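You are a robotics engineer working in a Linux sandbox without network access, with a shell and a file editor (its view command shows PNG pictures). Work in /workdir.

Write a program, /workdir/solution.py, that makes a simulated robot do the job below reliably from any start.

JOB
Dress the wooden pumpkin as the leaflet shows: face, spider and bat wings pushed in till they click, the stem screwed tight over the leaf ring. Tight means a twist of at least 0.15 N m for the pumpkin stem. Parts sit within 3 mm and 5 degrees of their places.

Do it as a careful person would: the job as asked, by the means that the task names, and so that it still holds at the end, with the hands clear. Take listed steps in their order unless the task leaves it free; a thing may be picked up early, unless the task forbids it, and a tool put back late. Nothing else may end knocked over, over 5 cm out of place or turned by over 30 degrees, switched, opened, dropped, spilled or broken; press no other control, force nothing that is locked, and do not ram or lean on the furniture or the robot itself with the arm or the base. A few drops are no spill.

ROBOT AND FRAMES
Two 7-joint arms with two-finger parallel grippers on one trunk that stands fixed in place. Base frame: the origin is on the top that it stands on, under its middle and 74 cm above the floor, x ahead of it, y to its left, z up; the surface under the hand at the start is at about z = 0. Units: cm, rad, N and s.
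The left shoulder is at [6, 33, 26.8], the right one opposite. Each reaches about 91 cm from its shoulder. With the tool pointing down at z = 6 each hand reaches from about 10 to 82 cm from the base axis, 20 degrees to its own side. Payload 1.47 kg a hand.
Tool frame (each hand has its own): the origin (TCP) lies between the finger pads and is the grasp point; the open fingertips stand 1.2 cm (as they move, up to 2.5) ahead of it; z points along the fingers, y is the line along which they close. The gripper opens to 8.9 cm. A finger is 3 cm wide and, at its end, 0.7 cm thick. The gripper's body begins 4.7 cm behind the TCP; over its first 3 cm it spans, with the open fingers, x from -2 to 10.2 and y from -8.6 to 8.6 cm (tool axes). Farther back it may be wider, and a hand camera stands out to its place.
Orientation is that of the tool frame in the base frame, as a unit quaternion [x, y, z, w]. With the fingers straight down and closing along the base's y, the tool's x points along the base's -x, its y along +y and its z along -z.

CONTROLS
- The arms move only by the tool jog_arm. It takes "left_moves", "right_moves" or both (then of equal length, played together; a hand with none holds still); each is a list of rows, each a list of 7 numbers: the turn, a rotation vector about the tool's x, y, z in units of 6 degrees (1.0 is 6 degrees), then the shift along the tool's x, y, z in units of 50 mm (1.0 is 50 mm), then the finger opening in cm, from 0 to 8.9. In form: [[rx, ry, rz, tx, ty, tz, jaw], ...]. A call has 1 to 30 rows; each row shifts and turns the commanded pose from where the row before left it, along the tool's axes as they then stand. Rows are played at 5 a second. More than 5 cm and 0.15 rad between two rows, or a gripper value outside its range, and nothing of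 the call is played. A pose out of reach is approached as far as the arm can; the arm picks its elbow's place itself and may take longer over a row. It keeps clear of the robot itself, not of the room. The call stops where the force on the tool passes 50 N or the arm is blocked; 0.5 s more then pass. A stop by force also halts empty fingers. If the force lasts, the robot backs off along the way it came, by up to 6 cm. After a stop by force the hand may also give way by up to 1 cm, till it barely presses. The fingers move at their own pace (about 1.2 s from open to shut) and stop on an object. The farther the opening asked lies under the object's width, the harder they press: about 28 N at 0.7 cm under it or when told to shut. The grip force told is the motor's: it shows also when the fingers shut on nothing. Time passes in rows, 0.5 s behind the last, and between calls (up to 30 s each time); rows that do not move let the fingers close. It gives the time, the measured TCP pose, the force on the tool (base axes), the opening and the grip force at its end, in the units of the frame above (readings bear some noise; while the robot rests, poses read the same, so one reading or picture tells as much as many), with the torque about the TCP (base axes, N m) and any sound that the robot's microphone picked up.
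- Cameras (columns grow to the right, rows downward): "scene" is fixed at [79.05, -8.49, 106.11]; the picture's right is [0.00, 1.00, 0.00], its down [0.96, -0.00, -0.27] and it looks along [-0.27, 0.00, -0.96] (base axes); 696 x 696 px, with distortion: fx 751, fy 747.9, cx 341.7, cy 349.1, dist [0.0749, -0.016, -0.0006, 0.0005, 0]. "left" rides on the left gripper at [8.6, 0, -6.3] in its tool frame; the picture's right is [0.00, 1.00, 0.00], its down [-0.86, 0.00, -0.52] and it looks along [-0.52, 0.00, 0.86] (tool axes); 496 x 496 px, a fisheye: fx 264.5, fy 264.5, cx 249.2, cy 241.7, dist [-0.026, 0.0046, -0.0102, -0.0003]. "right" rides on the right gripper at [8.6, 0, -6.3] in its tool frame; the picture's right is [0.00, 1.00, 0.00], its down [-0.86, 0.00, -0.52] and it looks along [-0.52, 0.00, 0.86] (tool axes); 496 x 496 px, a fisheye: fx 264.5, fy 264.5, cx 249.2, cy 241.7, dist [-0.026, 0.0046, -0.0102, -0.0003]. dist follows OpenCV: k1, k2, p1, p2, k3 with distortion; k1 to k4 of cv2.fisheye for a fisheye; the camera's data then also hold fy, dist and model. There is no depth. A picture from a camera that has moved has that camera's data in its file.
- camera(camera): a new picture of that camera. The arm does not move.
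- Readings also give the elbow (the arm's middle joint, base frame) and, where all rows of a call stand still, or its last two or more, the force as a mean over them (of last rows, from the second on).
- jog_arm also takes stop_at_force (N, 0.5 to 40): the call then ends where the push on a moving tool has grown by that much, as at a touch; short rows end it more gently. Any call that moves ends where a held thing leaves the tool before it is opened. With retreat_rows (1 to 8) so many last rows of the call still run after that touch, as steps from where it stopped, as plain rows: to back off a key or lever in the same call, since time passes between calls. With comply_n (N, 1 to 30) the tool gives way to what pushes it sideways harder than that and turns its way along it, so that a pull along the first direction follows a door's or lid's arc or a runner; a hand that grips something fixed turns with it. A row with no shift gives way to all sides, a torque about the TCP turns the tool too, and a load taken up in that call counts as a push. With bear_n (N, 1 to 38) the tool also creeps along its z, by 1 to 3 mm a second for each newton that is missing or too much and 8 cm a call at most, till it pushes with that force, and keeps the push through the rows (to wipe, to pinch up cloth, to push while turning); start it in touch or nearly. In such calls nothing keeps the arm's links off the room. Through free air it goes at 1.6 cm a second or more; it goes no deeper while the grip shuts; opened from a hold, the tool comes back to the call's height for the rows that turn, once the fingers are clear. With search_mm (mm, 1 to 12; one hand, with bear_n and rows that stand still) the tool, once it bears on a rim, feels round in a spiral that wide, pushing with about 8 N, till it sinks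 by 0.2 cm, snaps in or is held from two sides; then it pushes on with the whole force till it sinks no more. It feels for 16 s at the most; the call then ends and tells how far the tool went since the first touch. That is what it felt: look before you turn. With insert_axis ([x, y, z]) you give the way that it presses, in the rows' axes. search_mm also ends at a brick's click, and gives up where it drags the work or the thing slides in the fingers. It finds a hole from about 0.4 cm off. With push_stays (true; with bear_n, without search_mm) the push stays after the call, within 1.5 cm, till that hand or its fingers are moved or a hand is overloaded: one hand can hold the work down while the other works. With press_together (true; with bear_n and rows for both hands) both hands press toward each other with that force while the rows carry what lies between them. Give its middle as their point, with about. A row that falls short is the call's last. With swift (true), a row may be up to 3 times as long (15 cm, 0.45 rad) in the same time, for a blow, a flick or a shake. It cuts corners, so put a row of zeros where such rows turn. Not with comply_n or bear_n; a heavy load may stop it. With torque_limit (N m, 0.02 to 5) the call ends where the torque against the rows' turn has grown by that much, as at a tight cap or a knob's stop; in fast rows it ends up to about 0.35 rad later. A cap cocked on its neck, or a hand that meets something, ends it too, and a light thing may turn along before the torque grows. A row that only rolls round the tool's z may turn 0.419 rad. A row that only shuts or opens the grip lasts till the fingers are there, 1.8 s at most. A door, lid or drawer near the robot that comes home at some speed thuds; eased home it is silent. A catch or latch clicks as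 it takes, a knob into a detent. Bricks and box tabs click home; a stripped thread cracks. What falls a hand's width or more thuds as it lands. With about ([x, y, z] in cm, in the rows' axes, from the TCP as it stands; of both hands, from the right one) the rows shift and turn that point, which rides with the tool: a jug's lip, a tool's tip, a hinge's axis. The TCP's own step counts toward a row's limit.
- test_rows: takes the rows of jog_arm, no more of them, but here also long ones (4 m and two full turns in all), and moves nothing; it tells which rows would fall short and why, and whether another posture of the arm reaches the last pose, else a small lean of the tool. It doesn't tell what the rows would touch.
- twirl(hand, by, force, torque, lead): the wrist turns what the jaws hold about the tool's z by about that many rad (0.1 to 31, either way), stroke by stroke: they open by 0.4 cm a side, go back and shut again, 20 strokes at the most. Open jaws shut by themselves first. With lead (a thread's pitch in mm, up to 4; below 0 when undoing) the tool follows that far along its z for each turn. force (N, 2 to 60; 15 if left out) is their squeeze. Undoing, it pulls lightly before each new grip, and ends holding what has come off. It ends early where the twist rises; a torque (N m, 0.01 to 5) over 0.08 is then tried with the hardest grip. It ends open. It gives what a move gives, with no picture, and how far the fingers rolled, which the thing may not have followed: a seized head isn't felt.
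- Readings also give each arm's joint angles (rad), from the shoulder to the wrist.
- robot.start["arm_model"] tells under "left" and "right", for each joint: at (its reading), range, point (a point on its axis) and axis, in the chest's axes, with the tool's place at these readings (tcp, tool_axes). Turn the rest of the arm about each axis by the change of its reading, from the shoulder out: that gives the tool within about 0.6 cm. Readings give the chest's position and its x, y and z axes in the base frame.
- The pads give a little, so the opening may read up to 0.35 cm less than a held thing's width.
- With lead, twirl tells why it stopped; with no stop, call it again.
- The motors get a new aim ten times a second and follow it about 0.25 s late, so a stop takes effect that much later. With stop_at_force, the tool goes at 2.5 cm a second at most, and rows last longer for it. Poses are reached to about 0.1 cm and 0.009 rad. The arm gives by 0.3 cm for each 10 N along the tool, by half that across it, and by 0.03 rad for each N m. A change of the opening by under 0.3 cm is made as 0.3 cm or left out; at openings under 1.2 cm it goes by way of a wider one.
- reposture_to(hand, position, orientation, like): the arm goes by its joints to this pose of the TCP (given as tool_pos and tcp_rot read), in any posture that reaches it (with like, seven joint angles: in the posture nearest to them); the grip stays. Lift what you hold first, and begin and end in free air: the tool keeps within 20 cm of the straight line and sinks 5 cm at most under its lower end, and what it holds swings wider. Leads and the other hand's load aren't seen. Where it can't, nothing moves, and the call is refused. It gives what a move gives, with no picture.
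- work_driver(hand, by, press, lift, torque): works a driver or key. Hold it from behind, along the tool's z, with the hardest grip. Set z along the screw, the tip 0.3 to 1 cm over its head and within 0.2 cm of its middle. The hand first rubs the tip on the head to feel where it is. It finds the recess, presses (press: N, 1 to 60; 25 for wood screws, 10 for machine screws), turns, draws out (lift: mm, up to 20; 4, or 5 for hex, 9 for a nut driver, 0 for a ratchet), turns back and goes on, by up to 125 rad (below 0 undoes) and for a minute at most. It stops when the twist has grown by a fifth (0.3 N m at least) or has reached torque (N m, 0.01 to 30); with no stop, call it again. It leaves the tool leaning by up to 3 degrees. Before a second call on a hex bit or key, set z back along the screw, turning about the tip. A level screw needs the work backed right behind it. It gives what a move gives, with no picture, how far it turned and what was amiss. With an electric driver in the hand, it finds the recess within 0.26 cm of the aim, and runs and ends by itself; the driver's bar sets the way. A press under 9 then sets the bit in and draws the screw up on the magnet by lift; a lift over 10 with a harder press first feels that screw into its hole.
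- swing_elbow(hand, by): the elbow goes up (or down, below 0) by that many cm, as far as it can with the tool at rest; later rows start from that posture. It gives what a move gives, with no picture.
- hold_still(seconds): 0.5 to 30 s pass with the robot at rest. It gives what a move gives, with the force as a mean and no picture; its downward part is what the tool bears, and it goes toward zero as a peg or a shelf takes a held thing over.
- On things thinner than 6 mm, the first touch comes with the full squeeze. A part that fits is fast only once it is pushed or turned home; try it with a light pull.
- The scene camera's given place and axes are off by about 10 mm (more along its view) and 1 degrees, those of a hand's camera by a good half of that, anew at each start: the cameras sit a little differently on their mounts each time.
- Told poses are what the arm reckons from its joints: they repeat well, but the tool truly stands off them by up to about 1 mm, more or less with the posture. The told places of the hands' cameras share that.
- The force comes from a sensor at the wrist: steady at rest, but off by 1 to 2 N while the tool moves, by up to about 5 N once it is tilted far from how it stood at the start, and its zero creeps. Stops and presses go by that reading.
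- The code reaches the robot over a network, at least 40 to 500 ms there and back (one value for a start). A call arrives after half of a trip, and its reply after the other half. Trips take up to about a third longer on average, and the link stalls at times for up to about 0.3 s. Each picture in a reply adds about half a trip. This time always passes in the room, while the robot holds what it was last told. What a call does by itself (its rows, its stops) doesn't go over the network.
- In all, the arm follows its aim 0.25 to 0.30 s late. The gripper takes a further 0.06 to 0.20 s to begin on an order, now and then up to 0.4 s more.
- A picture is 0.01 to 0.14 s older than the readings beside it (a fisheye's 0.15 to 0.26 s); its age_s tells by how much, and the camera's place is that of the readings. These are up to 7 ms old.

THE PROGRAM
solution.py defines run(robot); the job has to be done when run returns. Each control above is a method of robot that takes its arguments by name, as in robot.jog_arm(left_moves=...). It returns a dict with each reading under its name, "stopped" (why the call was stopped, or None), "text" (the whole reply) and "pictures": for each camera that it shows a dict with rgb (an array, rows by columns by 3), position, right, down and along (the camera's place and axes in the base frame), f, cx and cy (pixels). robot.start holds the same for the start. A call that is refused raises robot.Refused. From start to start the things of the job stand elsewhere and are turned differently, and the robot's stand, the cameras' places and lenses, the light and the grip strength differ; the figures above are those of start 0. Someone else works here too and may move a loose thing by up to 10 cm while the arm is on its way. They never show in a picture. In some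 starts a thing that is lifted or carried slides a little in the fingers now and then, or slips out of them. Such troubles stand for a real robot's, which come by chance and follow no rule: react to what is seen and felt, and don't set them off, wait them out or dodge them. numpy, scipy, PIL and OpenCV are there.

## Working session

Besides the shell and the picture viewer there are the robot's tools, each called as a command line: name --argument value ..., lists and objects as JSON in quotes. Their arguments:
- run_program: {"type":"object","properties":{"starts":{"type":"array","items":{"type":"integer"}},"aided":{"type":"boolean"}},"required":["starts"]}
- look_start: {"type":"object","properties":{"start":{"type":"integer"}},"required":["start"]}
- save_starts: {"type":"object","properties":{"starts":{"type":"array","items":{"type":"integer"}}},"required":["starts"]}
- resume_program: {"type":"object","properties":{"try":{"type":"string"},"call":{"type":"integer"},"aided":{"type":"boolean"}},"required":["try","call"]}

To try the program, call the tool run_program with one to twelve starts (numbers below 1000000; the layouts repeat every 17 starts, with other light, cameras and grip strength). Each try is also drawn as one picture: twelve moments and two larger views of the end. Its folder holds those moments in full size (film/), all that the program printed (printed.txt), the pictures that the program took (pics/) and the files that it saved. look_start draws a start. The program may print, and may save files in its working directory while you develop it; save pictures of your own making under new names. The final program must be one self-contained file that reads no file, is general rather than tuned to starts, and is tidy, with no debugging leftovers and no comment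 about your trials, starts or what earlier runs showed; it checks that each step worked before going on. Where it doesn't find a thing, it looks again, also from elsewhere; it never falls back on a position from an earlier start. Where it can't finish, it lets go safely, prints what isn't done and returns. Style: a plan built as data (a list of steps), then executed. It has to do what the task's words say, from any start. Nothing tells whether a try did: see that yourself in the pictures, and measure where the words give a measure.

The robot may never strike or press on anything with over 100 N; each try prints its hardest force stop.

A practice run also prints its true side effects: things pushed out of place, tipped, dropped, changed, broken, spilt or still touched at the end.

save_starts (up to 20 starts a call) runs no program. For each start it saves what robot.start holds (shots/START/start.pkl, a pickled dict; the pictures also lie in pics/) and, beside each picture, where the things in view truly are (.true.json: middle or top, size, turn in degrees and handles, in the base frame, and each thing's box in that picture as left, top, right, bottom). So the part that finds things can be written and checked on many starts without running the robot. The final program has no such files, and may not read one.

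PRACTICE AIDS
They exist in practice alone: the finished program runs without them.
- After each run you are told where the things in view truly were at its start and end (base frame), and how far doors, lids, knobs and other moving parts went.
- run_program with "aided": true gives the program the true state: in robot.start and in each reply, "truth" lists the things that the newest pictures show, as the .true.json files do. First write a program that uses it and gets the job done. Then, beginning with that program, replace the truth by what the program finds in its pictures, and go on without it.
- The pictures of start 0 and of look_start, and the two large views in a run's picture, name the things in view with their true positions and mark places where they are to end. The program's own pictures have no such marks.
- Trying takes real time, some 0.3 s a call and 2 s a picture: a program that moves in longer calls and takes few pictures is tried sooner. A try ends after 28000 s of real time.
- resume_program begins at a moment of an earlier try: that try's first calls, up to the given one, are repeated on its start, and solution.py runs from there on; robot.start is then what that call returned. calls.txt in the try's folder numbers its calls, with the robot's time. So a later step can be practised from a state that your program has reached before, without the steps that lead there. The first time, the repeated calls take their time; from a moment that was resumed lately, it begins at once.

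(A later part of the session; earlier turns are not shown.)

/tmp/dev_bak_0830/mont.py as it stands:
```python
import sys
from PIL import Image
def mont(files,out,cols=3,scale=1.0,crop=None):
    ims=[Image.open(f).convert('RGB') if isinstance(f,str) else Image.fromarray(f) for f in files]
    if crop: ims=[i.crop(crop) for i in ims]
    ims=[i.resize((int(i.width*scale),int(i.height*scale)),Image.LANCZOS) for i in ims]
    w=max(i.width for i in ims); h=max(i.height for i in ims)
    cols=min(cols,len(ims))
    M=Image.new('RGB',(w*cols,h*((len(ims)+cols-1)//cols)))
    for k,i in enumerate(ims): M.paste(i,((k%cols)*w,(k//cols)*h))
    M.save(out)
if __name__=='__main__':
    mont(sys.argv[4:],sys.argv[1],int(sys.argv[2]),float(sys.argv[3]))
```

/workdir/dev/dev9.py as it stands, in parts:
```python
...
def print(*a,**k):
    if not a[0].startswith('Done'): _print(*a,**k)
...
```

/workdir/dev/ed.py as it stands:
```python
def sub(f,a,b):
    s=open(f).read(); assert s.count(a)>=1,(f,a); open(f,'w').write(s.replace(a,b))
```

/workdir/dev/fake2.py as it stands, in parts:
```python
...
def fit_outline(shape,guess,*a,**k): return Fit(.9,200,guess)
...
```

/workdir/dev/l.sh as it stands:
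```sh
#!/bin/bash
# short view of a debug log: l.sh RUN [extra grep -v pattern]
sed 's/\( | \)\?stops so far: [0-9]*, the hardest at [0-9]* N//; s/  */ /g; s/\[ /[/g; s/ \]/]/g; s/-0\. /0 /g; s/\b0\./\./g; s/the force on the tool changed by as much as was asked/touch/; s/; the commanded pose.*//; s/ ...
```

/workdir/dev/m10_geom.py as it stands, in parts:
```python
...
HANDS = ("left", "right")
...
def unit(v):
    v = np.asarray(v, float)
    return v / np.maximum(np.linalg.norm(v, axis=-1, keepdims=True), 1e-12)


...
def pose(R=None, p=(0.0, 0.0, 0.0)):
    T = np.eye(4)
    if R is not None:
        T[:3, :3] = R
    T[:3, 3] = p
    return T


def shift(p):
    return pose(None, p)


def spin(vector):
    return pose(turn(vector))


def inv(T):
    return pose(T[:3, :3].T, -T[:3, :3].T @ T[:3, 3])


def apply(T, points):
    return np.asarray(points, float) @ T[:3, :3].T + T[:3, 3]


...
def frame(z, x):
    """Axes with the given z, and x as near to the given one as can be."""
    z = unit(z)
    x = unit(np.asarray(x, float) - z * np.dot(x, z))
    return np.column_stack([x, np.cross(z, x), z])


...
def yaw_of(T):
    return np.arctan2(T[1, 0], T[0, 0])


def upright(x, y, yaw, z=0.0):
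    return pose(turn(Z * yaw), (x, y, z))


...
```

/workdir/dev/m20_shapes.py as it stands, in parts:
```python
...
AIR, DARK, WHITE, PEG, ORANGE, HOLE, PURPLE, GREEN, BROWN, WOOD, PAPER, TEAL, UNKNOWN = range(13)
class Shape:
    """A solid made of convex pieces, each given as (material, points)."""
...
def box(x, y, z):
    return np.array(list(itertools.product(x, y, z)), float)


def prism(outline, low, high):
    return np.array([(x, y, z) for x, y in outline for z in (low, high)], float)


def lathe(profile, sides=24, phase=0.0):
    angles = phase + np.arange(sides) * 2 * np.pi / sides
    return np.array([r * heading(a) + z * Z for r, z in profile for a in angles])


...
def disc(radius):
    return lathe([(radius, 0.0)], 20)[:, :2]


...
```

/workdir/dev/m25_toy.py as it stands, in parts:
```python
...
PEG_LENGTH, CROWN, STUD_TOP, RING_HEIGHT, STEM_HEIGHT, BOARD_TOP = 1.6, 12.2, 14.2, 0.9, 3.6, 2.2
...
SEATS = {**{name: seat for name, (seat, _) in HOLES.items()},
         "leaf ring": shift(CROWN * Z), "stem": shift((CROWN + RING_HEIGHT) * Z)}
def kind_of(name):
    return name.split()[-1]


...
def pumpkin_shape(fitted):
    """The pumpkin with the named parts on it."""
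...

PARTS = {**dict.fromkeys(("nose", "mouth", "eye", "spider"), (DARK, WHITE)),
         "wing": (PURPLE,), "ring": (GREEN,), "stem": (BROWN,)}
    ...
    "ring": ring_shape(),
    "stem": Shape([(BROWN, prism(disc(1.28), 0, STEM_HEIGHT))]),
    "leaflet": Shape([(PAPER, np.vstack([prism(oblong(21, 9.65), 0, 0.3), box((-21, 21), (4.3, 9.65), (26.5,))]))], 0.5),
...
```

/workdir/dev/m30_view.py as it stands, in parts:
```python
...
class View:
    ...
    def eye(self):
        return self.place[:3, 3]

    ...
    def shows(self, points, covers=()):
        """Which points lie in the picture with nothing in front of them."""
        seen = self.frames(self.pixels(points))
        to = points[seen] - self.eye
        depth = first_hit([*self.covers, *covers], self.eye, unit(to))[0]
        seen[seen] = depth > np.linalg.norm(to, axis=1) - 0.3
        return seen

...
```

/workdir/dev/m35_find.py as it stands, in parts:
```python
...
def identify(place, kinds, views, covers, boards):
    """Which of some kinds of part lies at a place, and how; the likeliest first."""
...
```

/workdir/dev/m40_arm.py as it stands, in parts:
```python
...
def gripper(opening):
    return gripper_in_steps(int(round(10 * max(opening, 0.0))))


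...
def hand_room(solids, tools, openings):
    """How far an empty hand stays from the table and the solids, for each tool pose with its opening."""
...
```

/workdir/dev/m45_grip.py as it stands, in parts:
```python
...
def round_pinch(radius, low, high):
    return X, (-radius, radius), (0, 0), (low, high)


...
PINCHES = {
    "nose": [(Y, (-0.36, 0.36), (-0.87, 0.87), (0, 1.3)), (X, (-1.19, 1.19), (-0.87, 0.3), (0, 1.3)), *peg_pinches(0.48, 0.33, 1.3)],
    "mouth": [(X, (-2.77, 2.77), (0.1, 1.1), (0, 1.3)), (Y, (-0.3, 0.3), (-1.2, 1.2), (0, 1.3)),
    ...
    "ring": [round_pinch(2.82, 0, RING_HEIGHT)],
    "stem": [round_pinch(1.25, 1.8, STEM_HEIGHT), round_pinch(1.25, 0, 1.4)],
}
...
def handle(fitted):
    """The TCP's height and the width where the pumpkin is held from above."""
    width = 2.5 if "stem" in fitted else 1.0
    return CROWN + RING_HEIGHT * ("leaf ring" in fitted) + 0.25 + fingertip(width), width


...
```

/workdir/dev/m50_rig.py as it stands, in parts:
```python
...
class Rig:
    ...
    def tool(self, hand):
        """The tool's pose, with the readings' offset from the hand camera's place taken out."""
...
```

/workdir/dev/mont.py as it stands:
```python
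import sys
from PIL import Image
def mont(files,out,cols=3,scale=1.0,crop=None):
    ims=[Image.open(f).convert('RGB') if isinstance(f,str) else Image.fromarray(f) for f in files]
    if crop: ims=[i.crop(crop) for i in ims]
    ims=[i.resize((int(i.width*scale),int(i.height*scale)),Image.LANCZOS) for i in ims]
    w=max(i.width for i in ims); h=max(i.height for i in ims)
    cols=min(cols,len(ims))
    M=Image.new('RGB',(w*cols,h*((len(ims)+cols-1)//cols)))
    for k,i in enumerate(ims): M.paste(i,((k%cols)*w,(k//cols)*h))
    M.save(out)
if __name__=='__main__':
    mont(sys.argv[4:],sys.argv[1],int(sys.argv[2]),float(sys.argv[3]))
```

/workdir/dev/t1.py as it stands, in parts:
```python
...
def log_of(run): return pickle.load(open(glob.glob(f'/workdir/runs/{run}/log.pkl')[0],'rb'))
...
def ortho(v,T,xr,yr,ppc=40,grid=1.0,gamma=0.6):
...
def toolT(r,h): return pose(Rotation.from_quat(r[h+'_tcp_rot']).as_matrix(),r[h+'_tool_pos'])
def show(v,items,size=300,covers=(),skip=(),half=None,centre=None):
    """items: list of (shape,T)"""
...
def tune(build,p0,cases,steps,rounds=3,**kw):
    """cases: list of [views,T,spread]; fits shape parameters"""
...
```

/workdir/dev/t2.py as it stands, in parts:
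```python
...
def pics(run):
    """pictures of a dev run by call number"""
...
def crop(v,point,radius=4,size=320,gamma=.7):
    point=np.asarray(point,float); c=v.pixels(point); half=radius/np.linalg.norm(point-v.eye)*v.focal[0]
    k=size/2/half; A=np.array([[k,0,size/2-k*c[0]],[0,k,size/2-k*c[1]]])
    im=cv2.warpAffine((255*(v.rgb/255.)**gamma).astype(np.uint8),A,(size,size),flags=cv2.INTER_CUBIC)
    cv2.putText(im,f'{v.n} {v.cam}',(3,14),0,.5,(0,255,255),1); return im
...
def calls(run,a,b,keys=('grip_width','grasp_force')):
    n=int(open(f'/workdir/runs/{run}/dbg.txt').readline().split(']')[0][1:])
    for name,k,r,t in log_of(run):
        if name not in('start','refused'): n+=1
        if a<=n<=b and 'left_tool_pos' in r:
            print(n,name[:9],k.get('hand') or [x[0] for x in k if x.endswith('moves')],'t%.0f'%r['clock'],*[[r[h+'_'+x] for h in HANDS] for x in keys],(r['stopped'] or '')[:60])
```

```bash
cd /workdir/dev && W=150 ./l.sh 021_start20 'ways' | sed -n '/^\[414\] =/,/^\[455\] S/p'; W=150 ./l.sh 021_start17 | sed -n '/^\[6[0-9]\]/p'; python - <<'E'
from t2 import *
calls('021_start17',62,68,('tool_pos','contact_force','grip_width'))
E
```

```text
[414] ===== 7 push_in spider t 792 real 1585
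[420] identify spider spider 3.94/.80 0 spider .18/.44 104 spider .17/.46 90 spider .07/.38 89 spider .02/.37 123
[420] pick right 2.36 2.32 fit True pass False 2.58 3.98 [. 0 -1.] lean 0 ERR [.02 .05 -.04] tilt 0/0 yaw 102/102
[423] follow .85 119.56 [.01 .01 .01 .02 .01 5.01]
[425] follow .78 147.27 [.01 -.01 .01 .13 -.03 -.98]
[427] grasp right 2.58 2.60
[429] load spider .82 144.43 1 [.02 . 0 -.21 -2.54 -.01] ERR [-.05 .04 .03] tilt 2/0 yaw 108/102
[429] meeting 1.36 [47. . 21.] [. -1. .] [.01 1. -.04]
[434] load spider .80 242.84 1 [.07 -.01 .09 .23 .19 .04] ERR [-.03 -.14 -.17] tilt 90/87 yaw 0/-3
[437] load spider .77 262.41 1 [-.01 .01 .01 -.02 .13 .04] ERR [-.04 -.14 -.17] tilt 90/87 yaw 0/-3
[439] grasp left .98 1.00
[443] load spider .66 180.48 1 [.05 -.02 .08 -.05 2.4 -.05] ERR [-.03 -.17 -.18] tilt 88/88 yaw -1/-1
[445] load spider .64 120.12 1 [.01 .02 .05 -.09 2.35 -.02] ERR [-.07 -.21 -.18] tilt 86/88 yaw -1/-1
[445] meeting 3.63 [47. . 21.] [. 1. .] [-.07 -1. -.04]
[450] load spider .68 148.70 1 [.02 -.03 .01 -.23 2.25 .02] ERR [-.05 -.16 -.13] tilt 89/91 yaw 93/-1
[451] <jog_arm> right hand out of reach, approached as far as the arm can: row 15 (row 15: joint 7 at its end (1 is at the shoulder); short by .1 cm a
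[453] load spider .50 168.85 1 [-.01 .03 .05 -.06 1.78 -.02] ERR [-.1 -.21 -.11] tilt 88/91 yaw 0/-1
[454] <jog_arm> right hand out of reach, approached as far as the arm can: row 1 (row 1: joint 7 at its end (1 is at the shoulder); short by .4 cm and
[455] grasp right 2.58 .00
[455] SETBACK the right hand missed the spider attempt push_in fetch hand_over
[62] <jog_arm> heard: snap
[64] <jog_arm> | stopped in row 1 (left hand): the force on the tool passed its limit at 50 N (the readings are from after the stop)
[67] in nose True ERR [-.12 -.2 -.04] tilt 58/58 yaw 20/20
[69] ===== 1 push_in mouth t 156 real 290
62 jog_arm ['r'] t147 [[52.61, -3.79, 14.7], [55.43, -11.31, 9.21]] [[0.8, -0.6, 26.0], [2.5, -12.5, 9.3]] [0.92, 1.81] 
63 jog_arm ['r'] t148 [[52.61, -3.79, 14.7], [55.42, -11.31, 9.21]] [[0.7, -0.7, 26.1], [5.7, -5.2, 2.7]] [0.92, 1.81] 
64 jog_arm ['r'] t149 [[52.56, -3.7, 14.69], [54.95, -10.81, 9.02]] [[-0.9, 0.8, -3.5], [0.0, -0.4, 0.5]] [0.92, 2.67] stopped in row 1 (left hand): the force on the tool passed i
65 jog_arm ['r'] t150 [[52.59, -3.73, 14.69], [55.71, -12.84, 10.38]] [[-0.5, 0.5, -5.6], [-0.2, -0.2, -0.3]] [0.92, 2.67] 
66 jog_arm ['r'] t152 [[52.59, -3.73, 14.69], [56.15, -14.43, 11.37]] [[-0.5, 0.5, -5.6], [-0.2, 0.0, 0.1]] [0.92, 2.67] 
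68 jog_arm ['l'] t154 [[52.64, -3.78, 14.71], [56.15, -14.41, 11.36]] [[0.2, 0.1, 1.0], [-0.2, -0.4, -0.1]] [1.81, 2.67] 
```

```bash
cd /workdir/dev && cat > a40.py <<'E'
from t2 import *
rows=collections.defaultdict(set)
for run in ['021_start17','021_start19','021_start20','021_start21','020_start18','020_start19']:
    for name,k,r,t in log_of(run):
        tr=r.get('truth') or []
        p=[t for t in tr if t['name']=='wooden pumpkin']
        if not p or p[0]['tilt']: continue
        T=upright(*p[0]['centre'][:2],np.radians(p[0]['yaw']),p[0]['centre'][2]-7.1)
        for t in tr:
            k=t['name'].split()[-1]
            if k in PARTS:
                c=apply(inv(T),t['centre'])
                for n in SEATS:
                    if kind_of(n)==k:
                        l=apply(inv(SEATS[n]),c)
                        if np.hypot(*l[:2])<1 and abs(l[2]-{'wing':2.7,'stem':1.8,'ring':.45,'spider':.15}.get(k,-.1))<.25: rows[n].add((*l.round(3),*t['size'],t['tilt'],(t['yaw']-p[0]['yaw'])%360))
for n,r in rows.items():
    r=np.array(list(r)); print(n,len(r),r.mean(0).round(3),r.std(0)[:3], np.degrees(yaw_of(SEATS[n]))%360)
E
python a40.py
```

```text
nose 108 [-0.   -0.06 -0.05  2.4   1.8   3.   57.98 16.8 ] [0.06 0.03 0.05] 3.508354649267438e-15
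mouth 118 [-0.   -0.07 -0.06  5.6   2.4   3.   57.9   6.18] [0.06 0.04 0.06] 3.508354649267438e-15
left eye 130 [ -0.    -0.08  -0.07   2.7    2.7    3.    57.95 250.52] [0.05 0.03 0.06] 3.508354649267438e-15
right eye 105 [  0.01  -0.08  -0.06   2.7    2.7    3.    58.02 252.44] [0.05 0.04 0.07] 3.508354649267438e-15
leaf ring 57 [  0.01  -0.13   0.49   5.5    5.5    0.9    0.04 148.9 ] [0.06 0.06 0.02] 0.0
stem 37 [  0.01  -0.08   1.82   2.9    2.9    3.6    0.   195.22] [0.04 0.04 0.04] 0.0
spider 24 [ -0.07   0.04   0.09   2.6    2.6    3.5   38.   134.38] [0.06 0.04 0.04] 132.3
left wing 22 [-0.03  0.34  2.73  1.2   4.8   8.6  65.5  90.23] [0.08 0.04 0.07] 90.0
right wing 12 [  0.1    0.35   2.72   1.2    4.8    8.6   65.25 270.17] [0.04 0.03 0.07] 270.0
```

```bash
cd /workdir/dev; cat >> t2.py <<'E'
def true_pumpkin(v):
    p=[t for t in v.truth if t['name']=='wooden pumpkin']
    return upright(*p[0]['centre'][:2],np.radians(p[0]['yaw']),p[0]['centre'][2]-7.1)@shift((0,-.1,0)) if p else None
def fitted_at(S,n): return S[max(k for k in S if k<n)]['fitted']
E
cat > a41.py <<'E'
from t2 import *
for run in ['021_start17','021_start19','021_start20','021_start21']:
    P,S=pics(run); res=collections.defaultdict(list)
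    for n,v in P.items():
        T=true_pumpkin(v)
        if T is None or n<22: continue
        d=np.linalg.norm(v.eye-apply(T,(0,0,9)))
        if d>30: continue
        f=fitted_at(S,n); v.slack=(1e-3,)*3
        ax=frame(apply(T,(0,0,9))-v.eye,v.place[:3,0])
        fit=fit_outline(pumpkin_shape(f),T,[v],(.3,.3,.001,.001,.001,.001),ax,skip=(ORANGE,GREEN),reaches=(6,3,2))
        if fit.length<150 or fit.support<.45: continue
        role='top' if v.tool[2,2]<-.98 else 'side'
        res[v.cam,role,'near' if d<20 else 'far'].append([*((fit.pose[:3,3]-T[:3,3])@ax)[:2],d,fit.support])
    for k,r in sorted(res.items()): print(run,*k,len(r),np.mean(r,0),np.std(r,0)[:2])
E
python a41.py
```

```text
021_start17 left side far 3 [-0.07  0.19 22.62  0.58] [0.07 0.01]
021_start17 left side near 2 [-0.01  0.17 18.9   0.55] [0.02 0.  ]
021_start17 left top far 2 [-0.08  0.15 23.07  0.74] [0.04 0.03]
021_start17 left top near 10 [ 0.08 -0.   15.4   0.57] [0.08 0.1 ]
021_start17 right side far 29 [-0.04 -0.23 22.82  0.68] [0.06 0.04]
021_start17 right side near 6 [-0.03 -0.21 18.46  0.69] [0.07 0.04]
021_start17 right top far 2 [-0.04 -0.24 21.29  0.64] [0.01 0.04]
021_start17 right top near 3 [-0.08 -0.24 15.9   0.69] [0. 0.]
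021_start19 left side far 17 [-0.05  0.09 23.83  0.67] [0.09 0.07]
021_start19 left side near 8 [-0.02  0.08 18.13  0.64] [0.08 0.04]
021_start19 left top far 3 [-0.01  0.01 22.1   0.54] [0.03 0.05]
021_start19 left top near 9 [-0.    0.05 15.65  0.54] [0.1  0.06]
021_start19 right side far 22 [ 0.01  0.01 22.63  0.55] [0.08 0.04]
021_start19 right side near 2 [ 0.03  0.04 19.75  0.51] [0.05 0.03]
021_start19 right top far 8 [-0.04  0.07 22.4   0.55] [0.09 0.09]
021_start19 right top near 6 [ 0.04  0.11 17.97  0.6 ] [0.11 0.02]
021_start20 left side far 13 [-0.13  0.1  22.31  0.69] [0.08 0.06]
021_start20 left side near 15 [-0.    0.12 15.96  0.63] [0.13 0.07]
021_start20 left top far 9 [-0.09 -0.02 22.2   0.62] [0.08 0.12]
021_start20 left top near 12 [ 0.06  0.13 15.28  0.61] [0.02 0.05]
021_start20 right side far 20 [-0.05  0.02 22.18  0.62] [0.03 0.07]
021_start20 right side near 7 [-0.11 -0.02 16.79  0.63] [0.08 0.06]
021_start20 right top far 3 [ 0.   -0.05 21.26  0.61] [0.07 0.06]
021_start20 right top near 9 [ 0.01 -0.04 16.04  0.68] [0.06 0.06]
021_start21 left side far 5 [ 0.03  0.01 22.72  0.62] [0.05 0.02]
021_start21 left side near 9 [ 0.01  0.03 16.81  0.57] [0.05 0.03]
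021_start21 left top far 1 [ 0.08  0.09 20.57  0.5 ] [0. 0.]
021_start21 left top near 4 [-0.03 -0.08 14.16  0.57] [0.01 0.01]
021_start21 right side far 6 [-0.16  0.07 23.34  0.52] [0.04 0.09]
021_start21 right side near 1 [-0.12  0.15 19.88  0.49] [0. 0.]
021_start21 right top far 1 [-0.1   0.07 20.07  0.48] [0. 0.]
021_start21 right top near 1 [ 0.04  0.08 19.95  0.61] [0. 0.]
```

```bash
cd /workdir/dev && grep -h mount ../runs/021_*/dbg.txt; cat > a42.py <<'E'
from t2 import *
ims=[]
for run in ['021_start17','021_start19','021_start20','021_start21']:
    P,S=pics(run); M=S[max(S)]['mount']
    for h in HANDS:
        out=[]
        for lo,hi in ((8,9),(3.7,4.1),(2.5,3.5)):
            V=[v for v in P.values() if v.cam==h and lo<v.opening<hi and v.last[h+'_grasp_force']<2][:6]
            r=[]
            for v in V:
                v=copy.copy(v); v.place,v.covers,v.slack=M[h],[],(.003,)*3
                ax=frame(np.array([0,0,2])-v.eye,Y)
                f=fit_outline(gripper(v.opening),np.eye(4),[v],(.2,.2,.2,.001,.001,.001),ax,reaches=(8,5,3,2))
                r.append([*(f.pose[:3,3]@ax),f.support])
            if run[-2:]=='17' and lo>3: ims.append(show(v,[(gripper(v.opening),np.eye(4))],600,half=150,centre=(0,0,0)))
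            if r: out.append(np.median(r,0))
        print(run,h,*out)
mont(ims,'/tmp/o.png',2)
E
python a42.py
```

```text
[11] mount left [0.07 0.22 1.05 0.31 0.03 0.09] 0.87
[20] mount right [ 0.15  0.79 -1.2  -0.1   0.8  -0.18] 0.91
[11] mount left [-0.06  0.01  0.66  0.39  0.12  0.3 ] 0.84
[20] mount right [-0.53  0.01 -1.44 -0.5   0.01  0.13] 0.91
[11] mount left [ 0.88  0.69 -0.06 -0.04  0.27 -0.58] 0.86
[20] mount right [ 0.19 -0.34 -1.33  0.06 -0.19  0.22] 0.93
[11] mount left [-0.3   0.19 -0.32 -0.29  0.09 -0.5 ] 0.78
[20] mount right [ 0.09  0.25  0.09 -0.36 -0.19  0.4 ] 0.82
021_start17 left [-0.    0.   -0.    0.89] [-0.    0.01 -0.07  0.85] [ 0.    0.01 -0.08  0.59]
021_start17 right [-0.    0.   -0.    0.91] [-0.01  0.01 -0.08  0.89] [-0.01  0.01 -0.1   0.81]
021_start19 left [-0.    0.    0.    0.85] [ 0.    0.02 -0.05  0.73] [ 0.    0.01 -0.07  0.57]
021_start19 right [ 0.    0.   -0.    0.92] [-0.    0.02 -0.13  0.65] [-0.    0.01 -0.13  0.47]
021_start20 left [-0.   -0.   -0.    0.87] [ 0.    0.01 -0.04  0.66] [0.01 0.01 0.01 0.79]
021_start20 right [ 0.   -0.    0.    0.93] [ 0.    0.02 -0.15  0.78] [-0.    0.01 -0.11  0.53]
021_start21 left [0.   0.   0.   0.88] [-0.    0.01 -0.02  0.54] [-0.    0.01 -0.06  0.62]
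021_start21 right [ 0.   -0.    0.    0.82] [ 0.    0.02 -0.09  0.49] [-0.    0.01 -0.07  0.44]
```

View /tmp/o.png

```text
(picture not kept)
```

```bash
cd /workdir/dev
cat > a43.py <<'E'
from t2 import *
L=[l for l in log_of('021_start19') if l[0]!='refused']
for n in (405,406,407,408,409):
    r=L[n][2]; A,B=toolT(r,'left'),toolT(r,'right')
    print(n,apply(A,(9.6,0,-7.8)),apply(B,(9.6,0,-7.8)),r['right_joint angles'][6],hand_room([(gripper(2.4),A)],B[None],2.5))
print(hand_room([(gripper(2.4),A)],np.array([B@spin(Z*a) for a in np.arange(-3,3,.3)]),2.5))
P,S=pics('021_start19')
ims=[crop(P[n],[t for t in P[n].truth if 'stem' in t['name']][0]['centre'],3) for n in P if (278<=n<=360 or 384<=n<=391 or n==413) and any('stem' in t['name'] and np.linalg.norm(P[n].eye-t['centre'])<21 for t in P[n].truth)]
print(len(ims)); mont(ims[:24],'/tmp/o.png',6,.66)
E
python a43.py; W=150 ./l.sh 021_start19 | grep 'load stem\|follow' | sed -n '/^\[28[0-9]/,/^\[39/p'
```

```text
405 [59.61 27.56 11.7 ] [64.25  0.48 25.45] 1.48 [2.]
406 [59.62 27.59 11.71] [64.26  0.61 25.22] 1.457 [2.]
407 [59.62 27.59 11.71] [64.23  0.56 24.93] 1.443 [2.]
408 [59.6  27.66 11.74] [65.55  2.24 25.01] 1.236 [2.]
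409 [59.59 27.62 11.74] [64.81  1.24 24.94] 1.342 [2.]
[ 2.    1.45 -0.3  -0.3   0.14  1.89  2.    2.    1.79  1.94  2.    2.    2.    2.    2.    2.    2.    2.    1.85  1.82]
26
[283] follow .63 182.26 [-.01 -.12 . -.61 .21 -2.31]
[285] follow .52 229.73 [.01 .02 .01 -.5 .01 -6.4]
[289] load stem .58 150.71 27 [-.16 .01 -.43 .03 .05 .03] ERR [.15 -.1 .36] tilt 1/0 yaw -92/90
[303] load stem .63 165.34 27 [.5 -.02 .08 .56 -.23 -.04] ERR [-.24 .27 .37] tilt 1/1 yaw -75/108
[314] load stem .59 52.45 27 [-.57 0 .46 -.07 19.36 .02] ERR [.05 -.17 -.17] tilt 20/1 yaw -109/76
[337] follow .57 223.77 [.01 -.06 -.03 -2.06 -.36 .03]
[339] follow .55 279.85 [-.02 .15 . 2.95 .28 -.18]
[343] load stem .67 331.06 1 [-.05 -.03 -.06 .07 -2.03 -1.16] ERR [.09 .18 .01] tilt 93/93 yaw -41/-35
[349] load stem .60 448.22 1 [-.05 .01 .05 -.13 1.79 -1.09] ERR [.01 .26 -.04] tilt 65/67 yaw 58/47
[352] load stem .63 375.82 1 [-.03 .01 .03 -.11 1.19 .15] ERR [.01 .27 -.08] tilt 64/67 yaw 58/47
[358] load stem .67 255.38 1 [.06 -.01 -.01 .13 -2.17 .] ERR [-.04 .26 -.1] tilt 65/67 yaw 57/47
[360] load stem .64 124.78 1 [. -.01 -.01 .17 .4 .01] ERR [-.04 .2 -.1] tilt 65/67 yaw 58/46
[383] load stem .41 128.47 27 [0 -.01 -.02 .38 -.41 .02] ERR [-.01 -.09 -.24] tilt 1/1 yaw -6/-12
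[386] load stem .42 106.40 27 [-.02 .02 -.14 .09 1.57 .01] ERR [-.03 -.02 -.16] tilt 2/2 yaw -6/-12
[389] load stem .42 171.74 27 [.07 .01 -.11 .01 1.3 .01] ERR [-.01 -.03 .03] tilt 2/2 yaw -6/-12
[422] follow .68 173.73 [. .03 -.11 4.69 .22 .02]
[424] follow .72 209.65 [0 .03 .03 1.04 .46 -.06]
[484] follow .89 359.31 [.02 -.1 .01 -.3 .08 -1.01]
[486] follow .79 488.61 [.04 -.05 . -.47 -.18 .19]
[568] follow .85 262.34 [.04 .02 . 0 -.26 -.4]
[570] follow .64 341.70 [-.01 .04 .01 -.14 -.3 .19]
```

View /tmp/o.png

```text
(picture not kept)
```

```bash
cd /workdir/dev; sed -n '60,80p' t1.py; cat > a44.py <<'E'
from t2 import *
def build(p):
    r0,r1,r2,r3,z1,z2,top=p
    prof=[(r0,0),(r1,z1),(r2,z2),(r3,top)]
    return Shape([(BROWN,lathe([a,b],20)) for a,b in zip(prof,prof[1:])])
cases=[]
for run in ['021_start17','021_start19','021_start20']:
    P,S=pics(run); groups=collections.defaultdict(list)
    for n,v in P.items():
        for t in v.truth:
            if 'stem' in t['name'] and np.linalg.norm(v.eye-t['centre'])<22 and t['centre'][2]<4.2 and n>22: groups[(*t['centre'],t['tilt'])].append(v)
    for k,V in groups.items():
        if len(V)<3: continue
        if k[3]<2: cases.append([V[:5],shift(np.array(k[:3])-1.8*Z),(.2,.2,.02,.003,.003,.003)])
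        else:
            s=identify(np.array(k[:3]),{'stem'},V,[],[T for kind,T,c in S[max(S)]['things'] if kind=='board'])[0]
            cases.append([V[:6],s.pose,(.2,.2,.1,.05,.05,.1)])
        print(run,k,len(V))
p=tune(build,[1.4,1.25,1.22,1.32,1.0,2.7,3.6],cases,[.03,.03,.03,.03,.1,.1,.03],rounds=4)
print(p,[round(c[3].support,2) for c in cases])
E
python a44.py
```

```text
                if len(l.points): data.append((c,v,f.pose,l,*find_edges(l,f.pose,v,4 if it<rounds-1 else 2)))
        S=[build(p+e*st) for e,st in zip(np.eye(len(p)),steps)]
        rows=[];r=[];w=[]; nv=len(data)
        for k,(c,v,T,l,n,px,off,tr) in enumerate(data):
            at=v.pixels(apply(T,l.points)); J=np.zeros((len(at),len(p)+6*len(cases)+3*nv))
            for j,s2 in enumerate(S):
                l2=outline(s2,T,v,(),kw.get('skip',()))
                if not len(l2.points): continue
                a2=v.pixels(apply(T,l2.points)); d,i=cKDTree(np.c_[a2,3*l2.outward]).query(np.c_[at,3*l.outward])
                J[:,j]=((a2[i]-at)*n).sum(1)*(d<4)
            A=pose(None,apply(T,s.middle)); ci=[id(x) for x in cases].index(id(c))
            for j in range(6): J[:,len(p)+6*ci+j]=((v.pixels(apply(nudge(A,1e-3*np.eye(6)[j]*c[2][j])@inv(A)@T,l.points))-at)*n).sum(1)/1e-3
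            for j in range(3): J[:,len(p)+6*len(cases)+3*k+j]=((v.pixels(apply(T,l.points)+np.eye(3)[j]*v.slack)-at)*n).sum(1)
            rows.append(J); r.append(off); w.append(tr*l.weight)
        J=np.vstack(rows); r=np.concatenate(r); w0=np.concatenate(w); x=np.zeros(J.shape[1])
        P=np.diag(np.r_[np.full(len(p),0.01),np.ones(len(x)-len(p))])
        for tol in (3,2,1,.7,.7):
            w=w0/(1+((r-J@x)/tol)**2)**2; H=J.T@(J*w[:,None])+P; x=np.linalg.solve(H,J.T@(w*r))
        p=p+x[:len(p)]*steps
    print('p',p,'\nsd',np.sqrt(np.diag(np.linalg.inv(H)))[:len(p)]*steps,'med %.2f'%np.median(np.abs(r-J@x)),np.percentile([c[3].support for c in cases],[10,50,90]))
    return p
021_start17 (44.5, 18.5, 4.0, 0) 26
021_start17 (54.0, 23.9, 4.0, 0) 4
021_start19 (44.5, 28.5, 4.0, 0) 19
021_start19 (49.0, 25.6, 3.5, 92) 6
021_start20 (44.5, 18.5, 4.0, 0) 32
p [1.44 1.27 1.22 1.29 1.28 2.45 3.47] 
sd [0.   0.01 0.01 0.   0.1  0.09 0.01] med 0.32 [0.65 0.71 0.76]
[1.44 1.27 1.22 1.29 1.28 2.45 3.47] [np.float64(0.73), np.float64(0.66), np.float64(0.65), np.float64(0.71), np.float64(0.78)]
```

```bash
cd /workdir/dev && python - <<'E'
from ed import sub
sub('m25_toy.py','''    "stem": Shape([(BROWN, prism(disc(1.28), 0, STEM_HEIGHT))]),''','''    "stem": stem_shape(),''')
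sub('m25_toy.py','''PARTS = {**''','''def stem_shape():
    profile = [(1.42, 0), (1.27, 1.2), (1.22, 2.45), (1.29, 3.48), (0.9, STEM_HEIGHT)]
    return Shape([(BROWN, lathe(stretch, 20)) for stretch in (profile[:2], profile[1:3], profile[2:])]
                 + [(UNKNOWN, prism(disc(0.55), -0.01, 0.01))])


PARTS = {**''')
sub('m45_grip.py','''[(Y, (-0.36, 0.36), (-0.87, 0.87), (0, 1.3)), (X, (-1.19, 1.19), (-0.87, 0.3), (0, 1.3)), *peg''','''[(Y, (-0.36, 0.36), (-0.89, 0.89), (0, 1.3)), *peg''')
sub('m45_grip.py','round_pinch(1.25, 0, 1.4)','round_pinch(1.36, 0, 1.4)')
sub('m45_grip.py','width = 2.5 if "stem"','width = 2.7 if "stem"')
E
cat > a45.py <<'E'
from t2 import *
best=[]
for run in ['021_start17','021_start19','021_start20','021_start21']:
    P,S=pics(run); T=[T for k,T,c in S[max(S)]['things'] if k=='leaflet'][0]@shift((0,-9.6,0))@spin(X*np.radians(61.7))
    p=apply(T,(12,6.5,0))
    for n,v in P.items():
        if v.shows(apply(T,box((8,12,16),(3,6,10),[1]))).all(): best.append((np.linalg.norm(v.eye-p)/max(unit(v.eye-p)@T[:3,2],.01),run,n,ortho(v,T,(3,21),(0,14),35,50,.9)))
best.sort(key=first); print([b[:3] for b in best[:6]])
mont([best[0][3],best[4][3]],'/tmp/o.png',2)
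E
python a45.py
```

```text
[(np.float64(27.522837864282696), '021_start19', 436), (np.float64(27.525637674649477), '021_start19', 433), (np.float64(27.951354899805686), '021_start20', 143), (np.float64(27.968873487409784), '021_start20', 148), (np.float64(28.019061131315297), '021_start21', 142), (np.float64(28.048022948107317), '021_start21', 147)]
```

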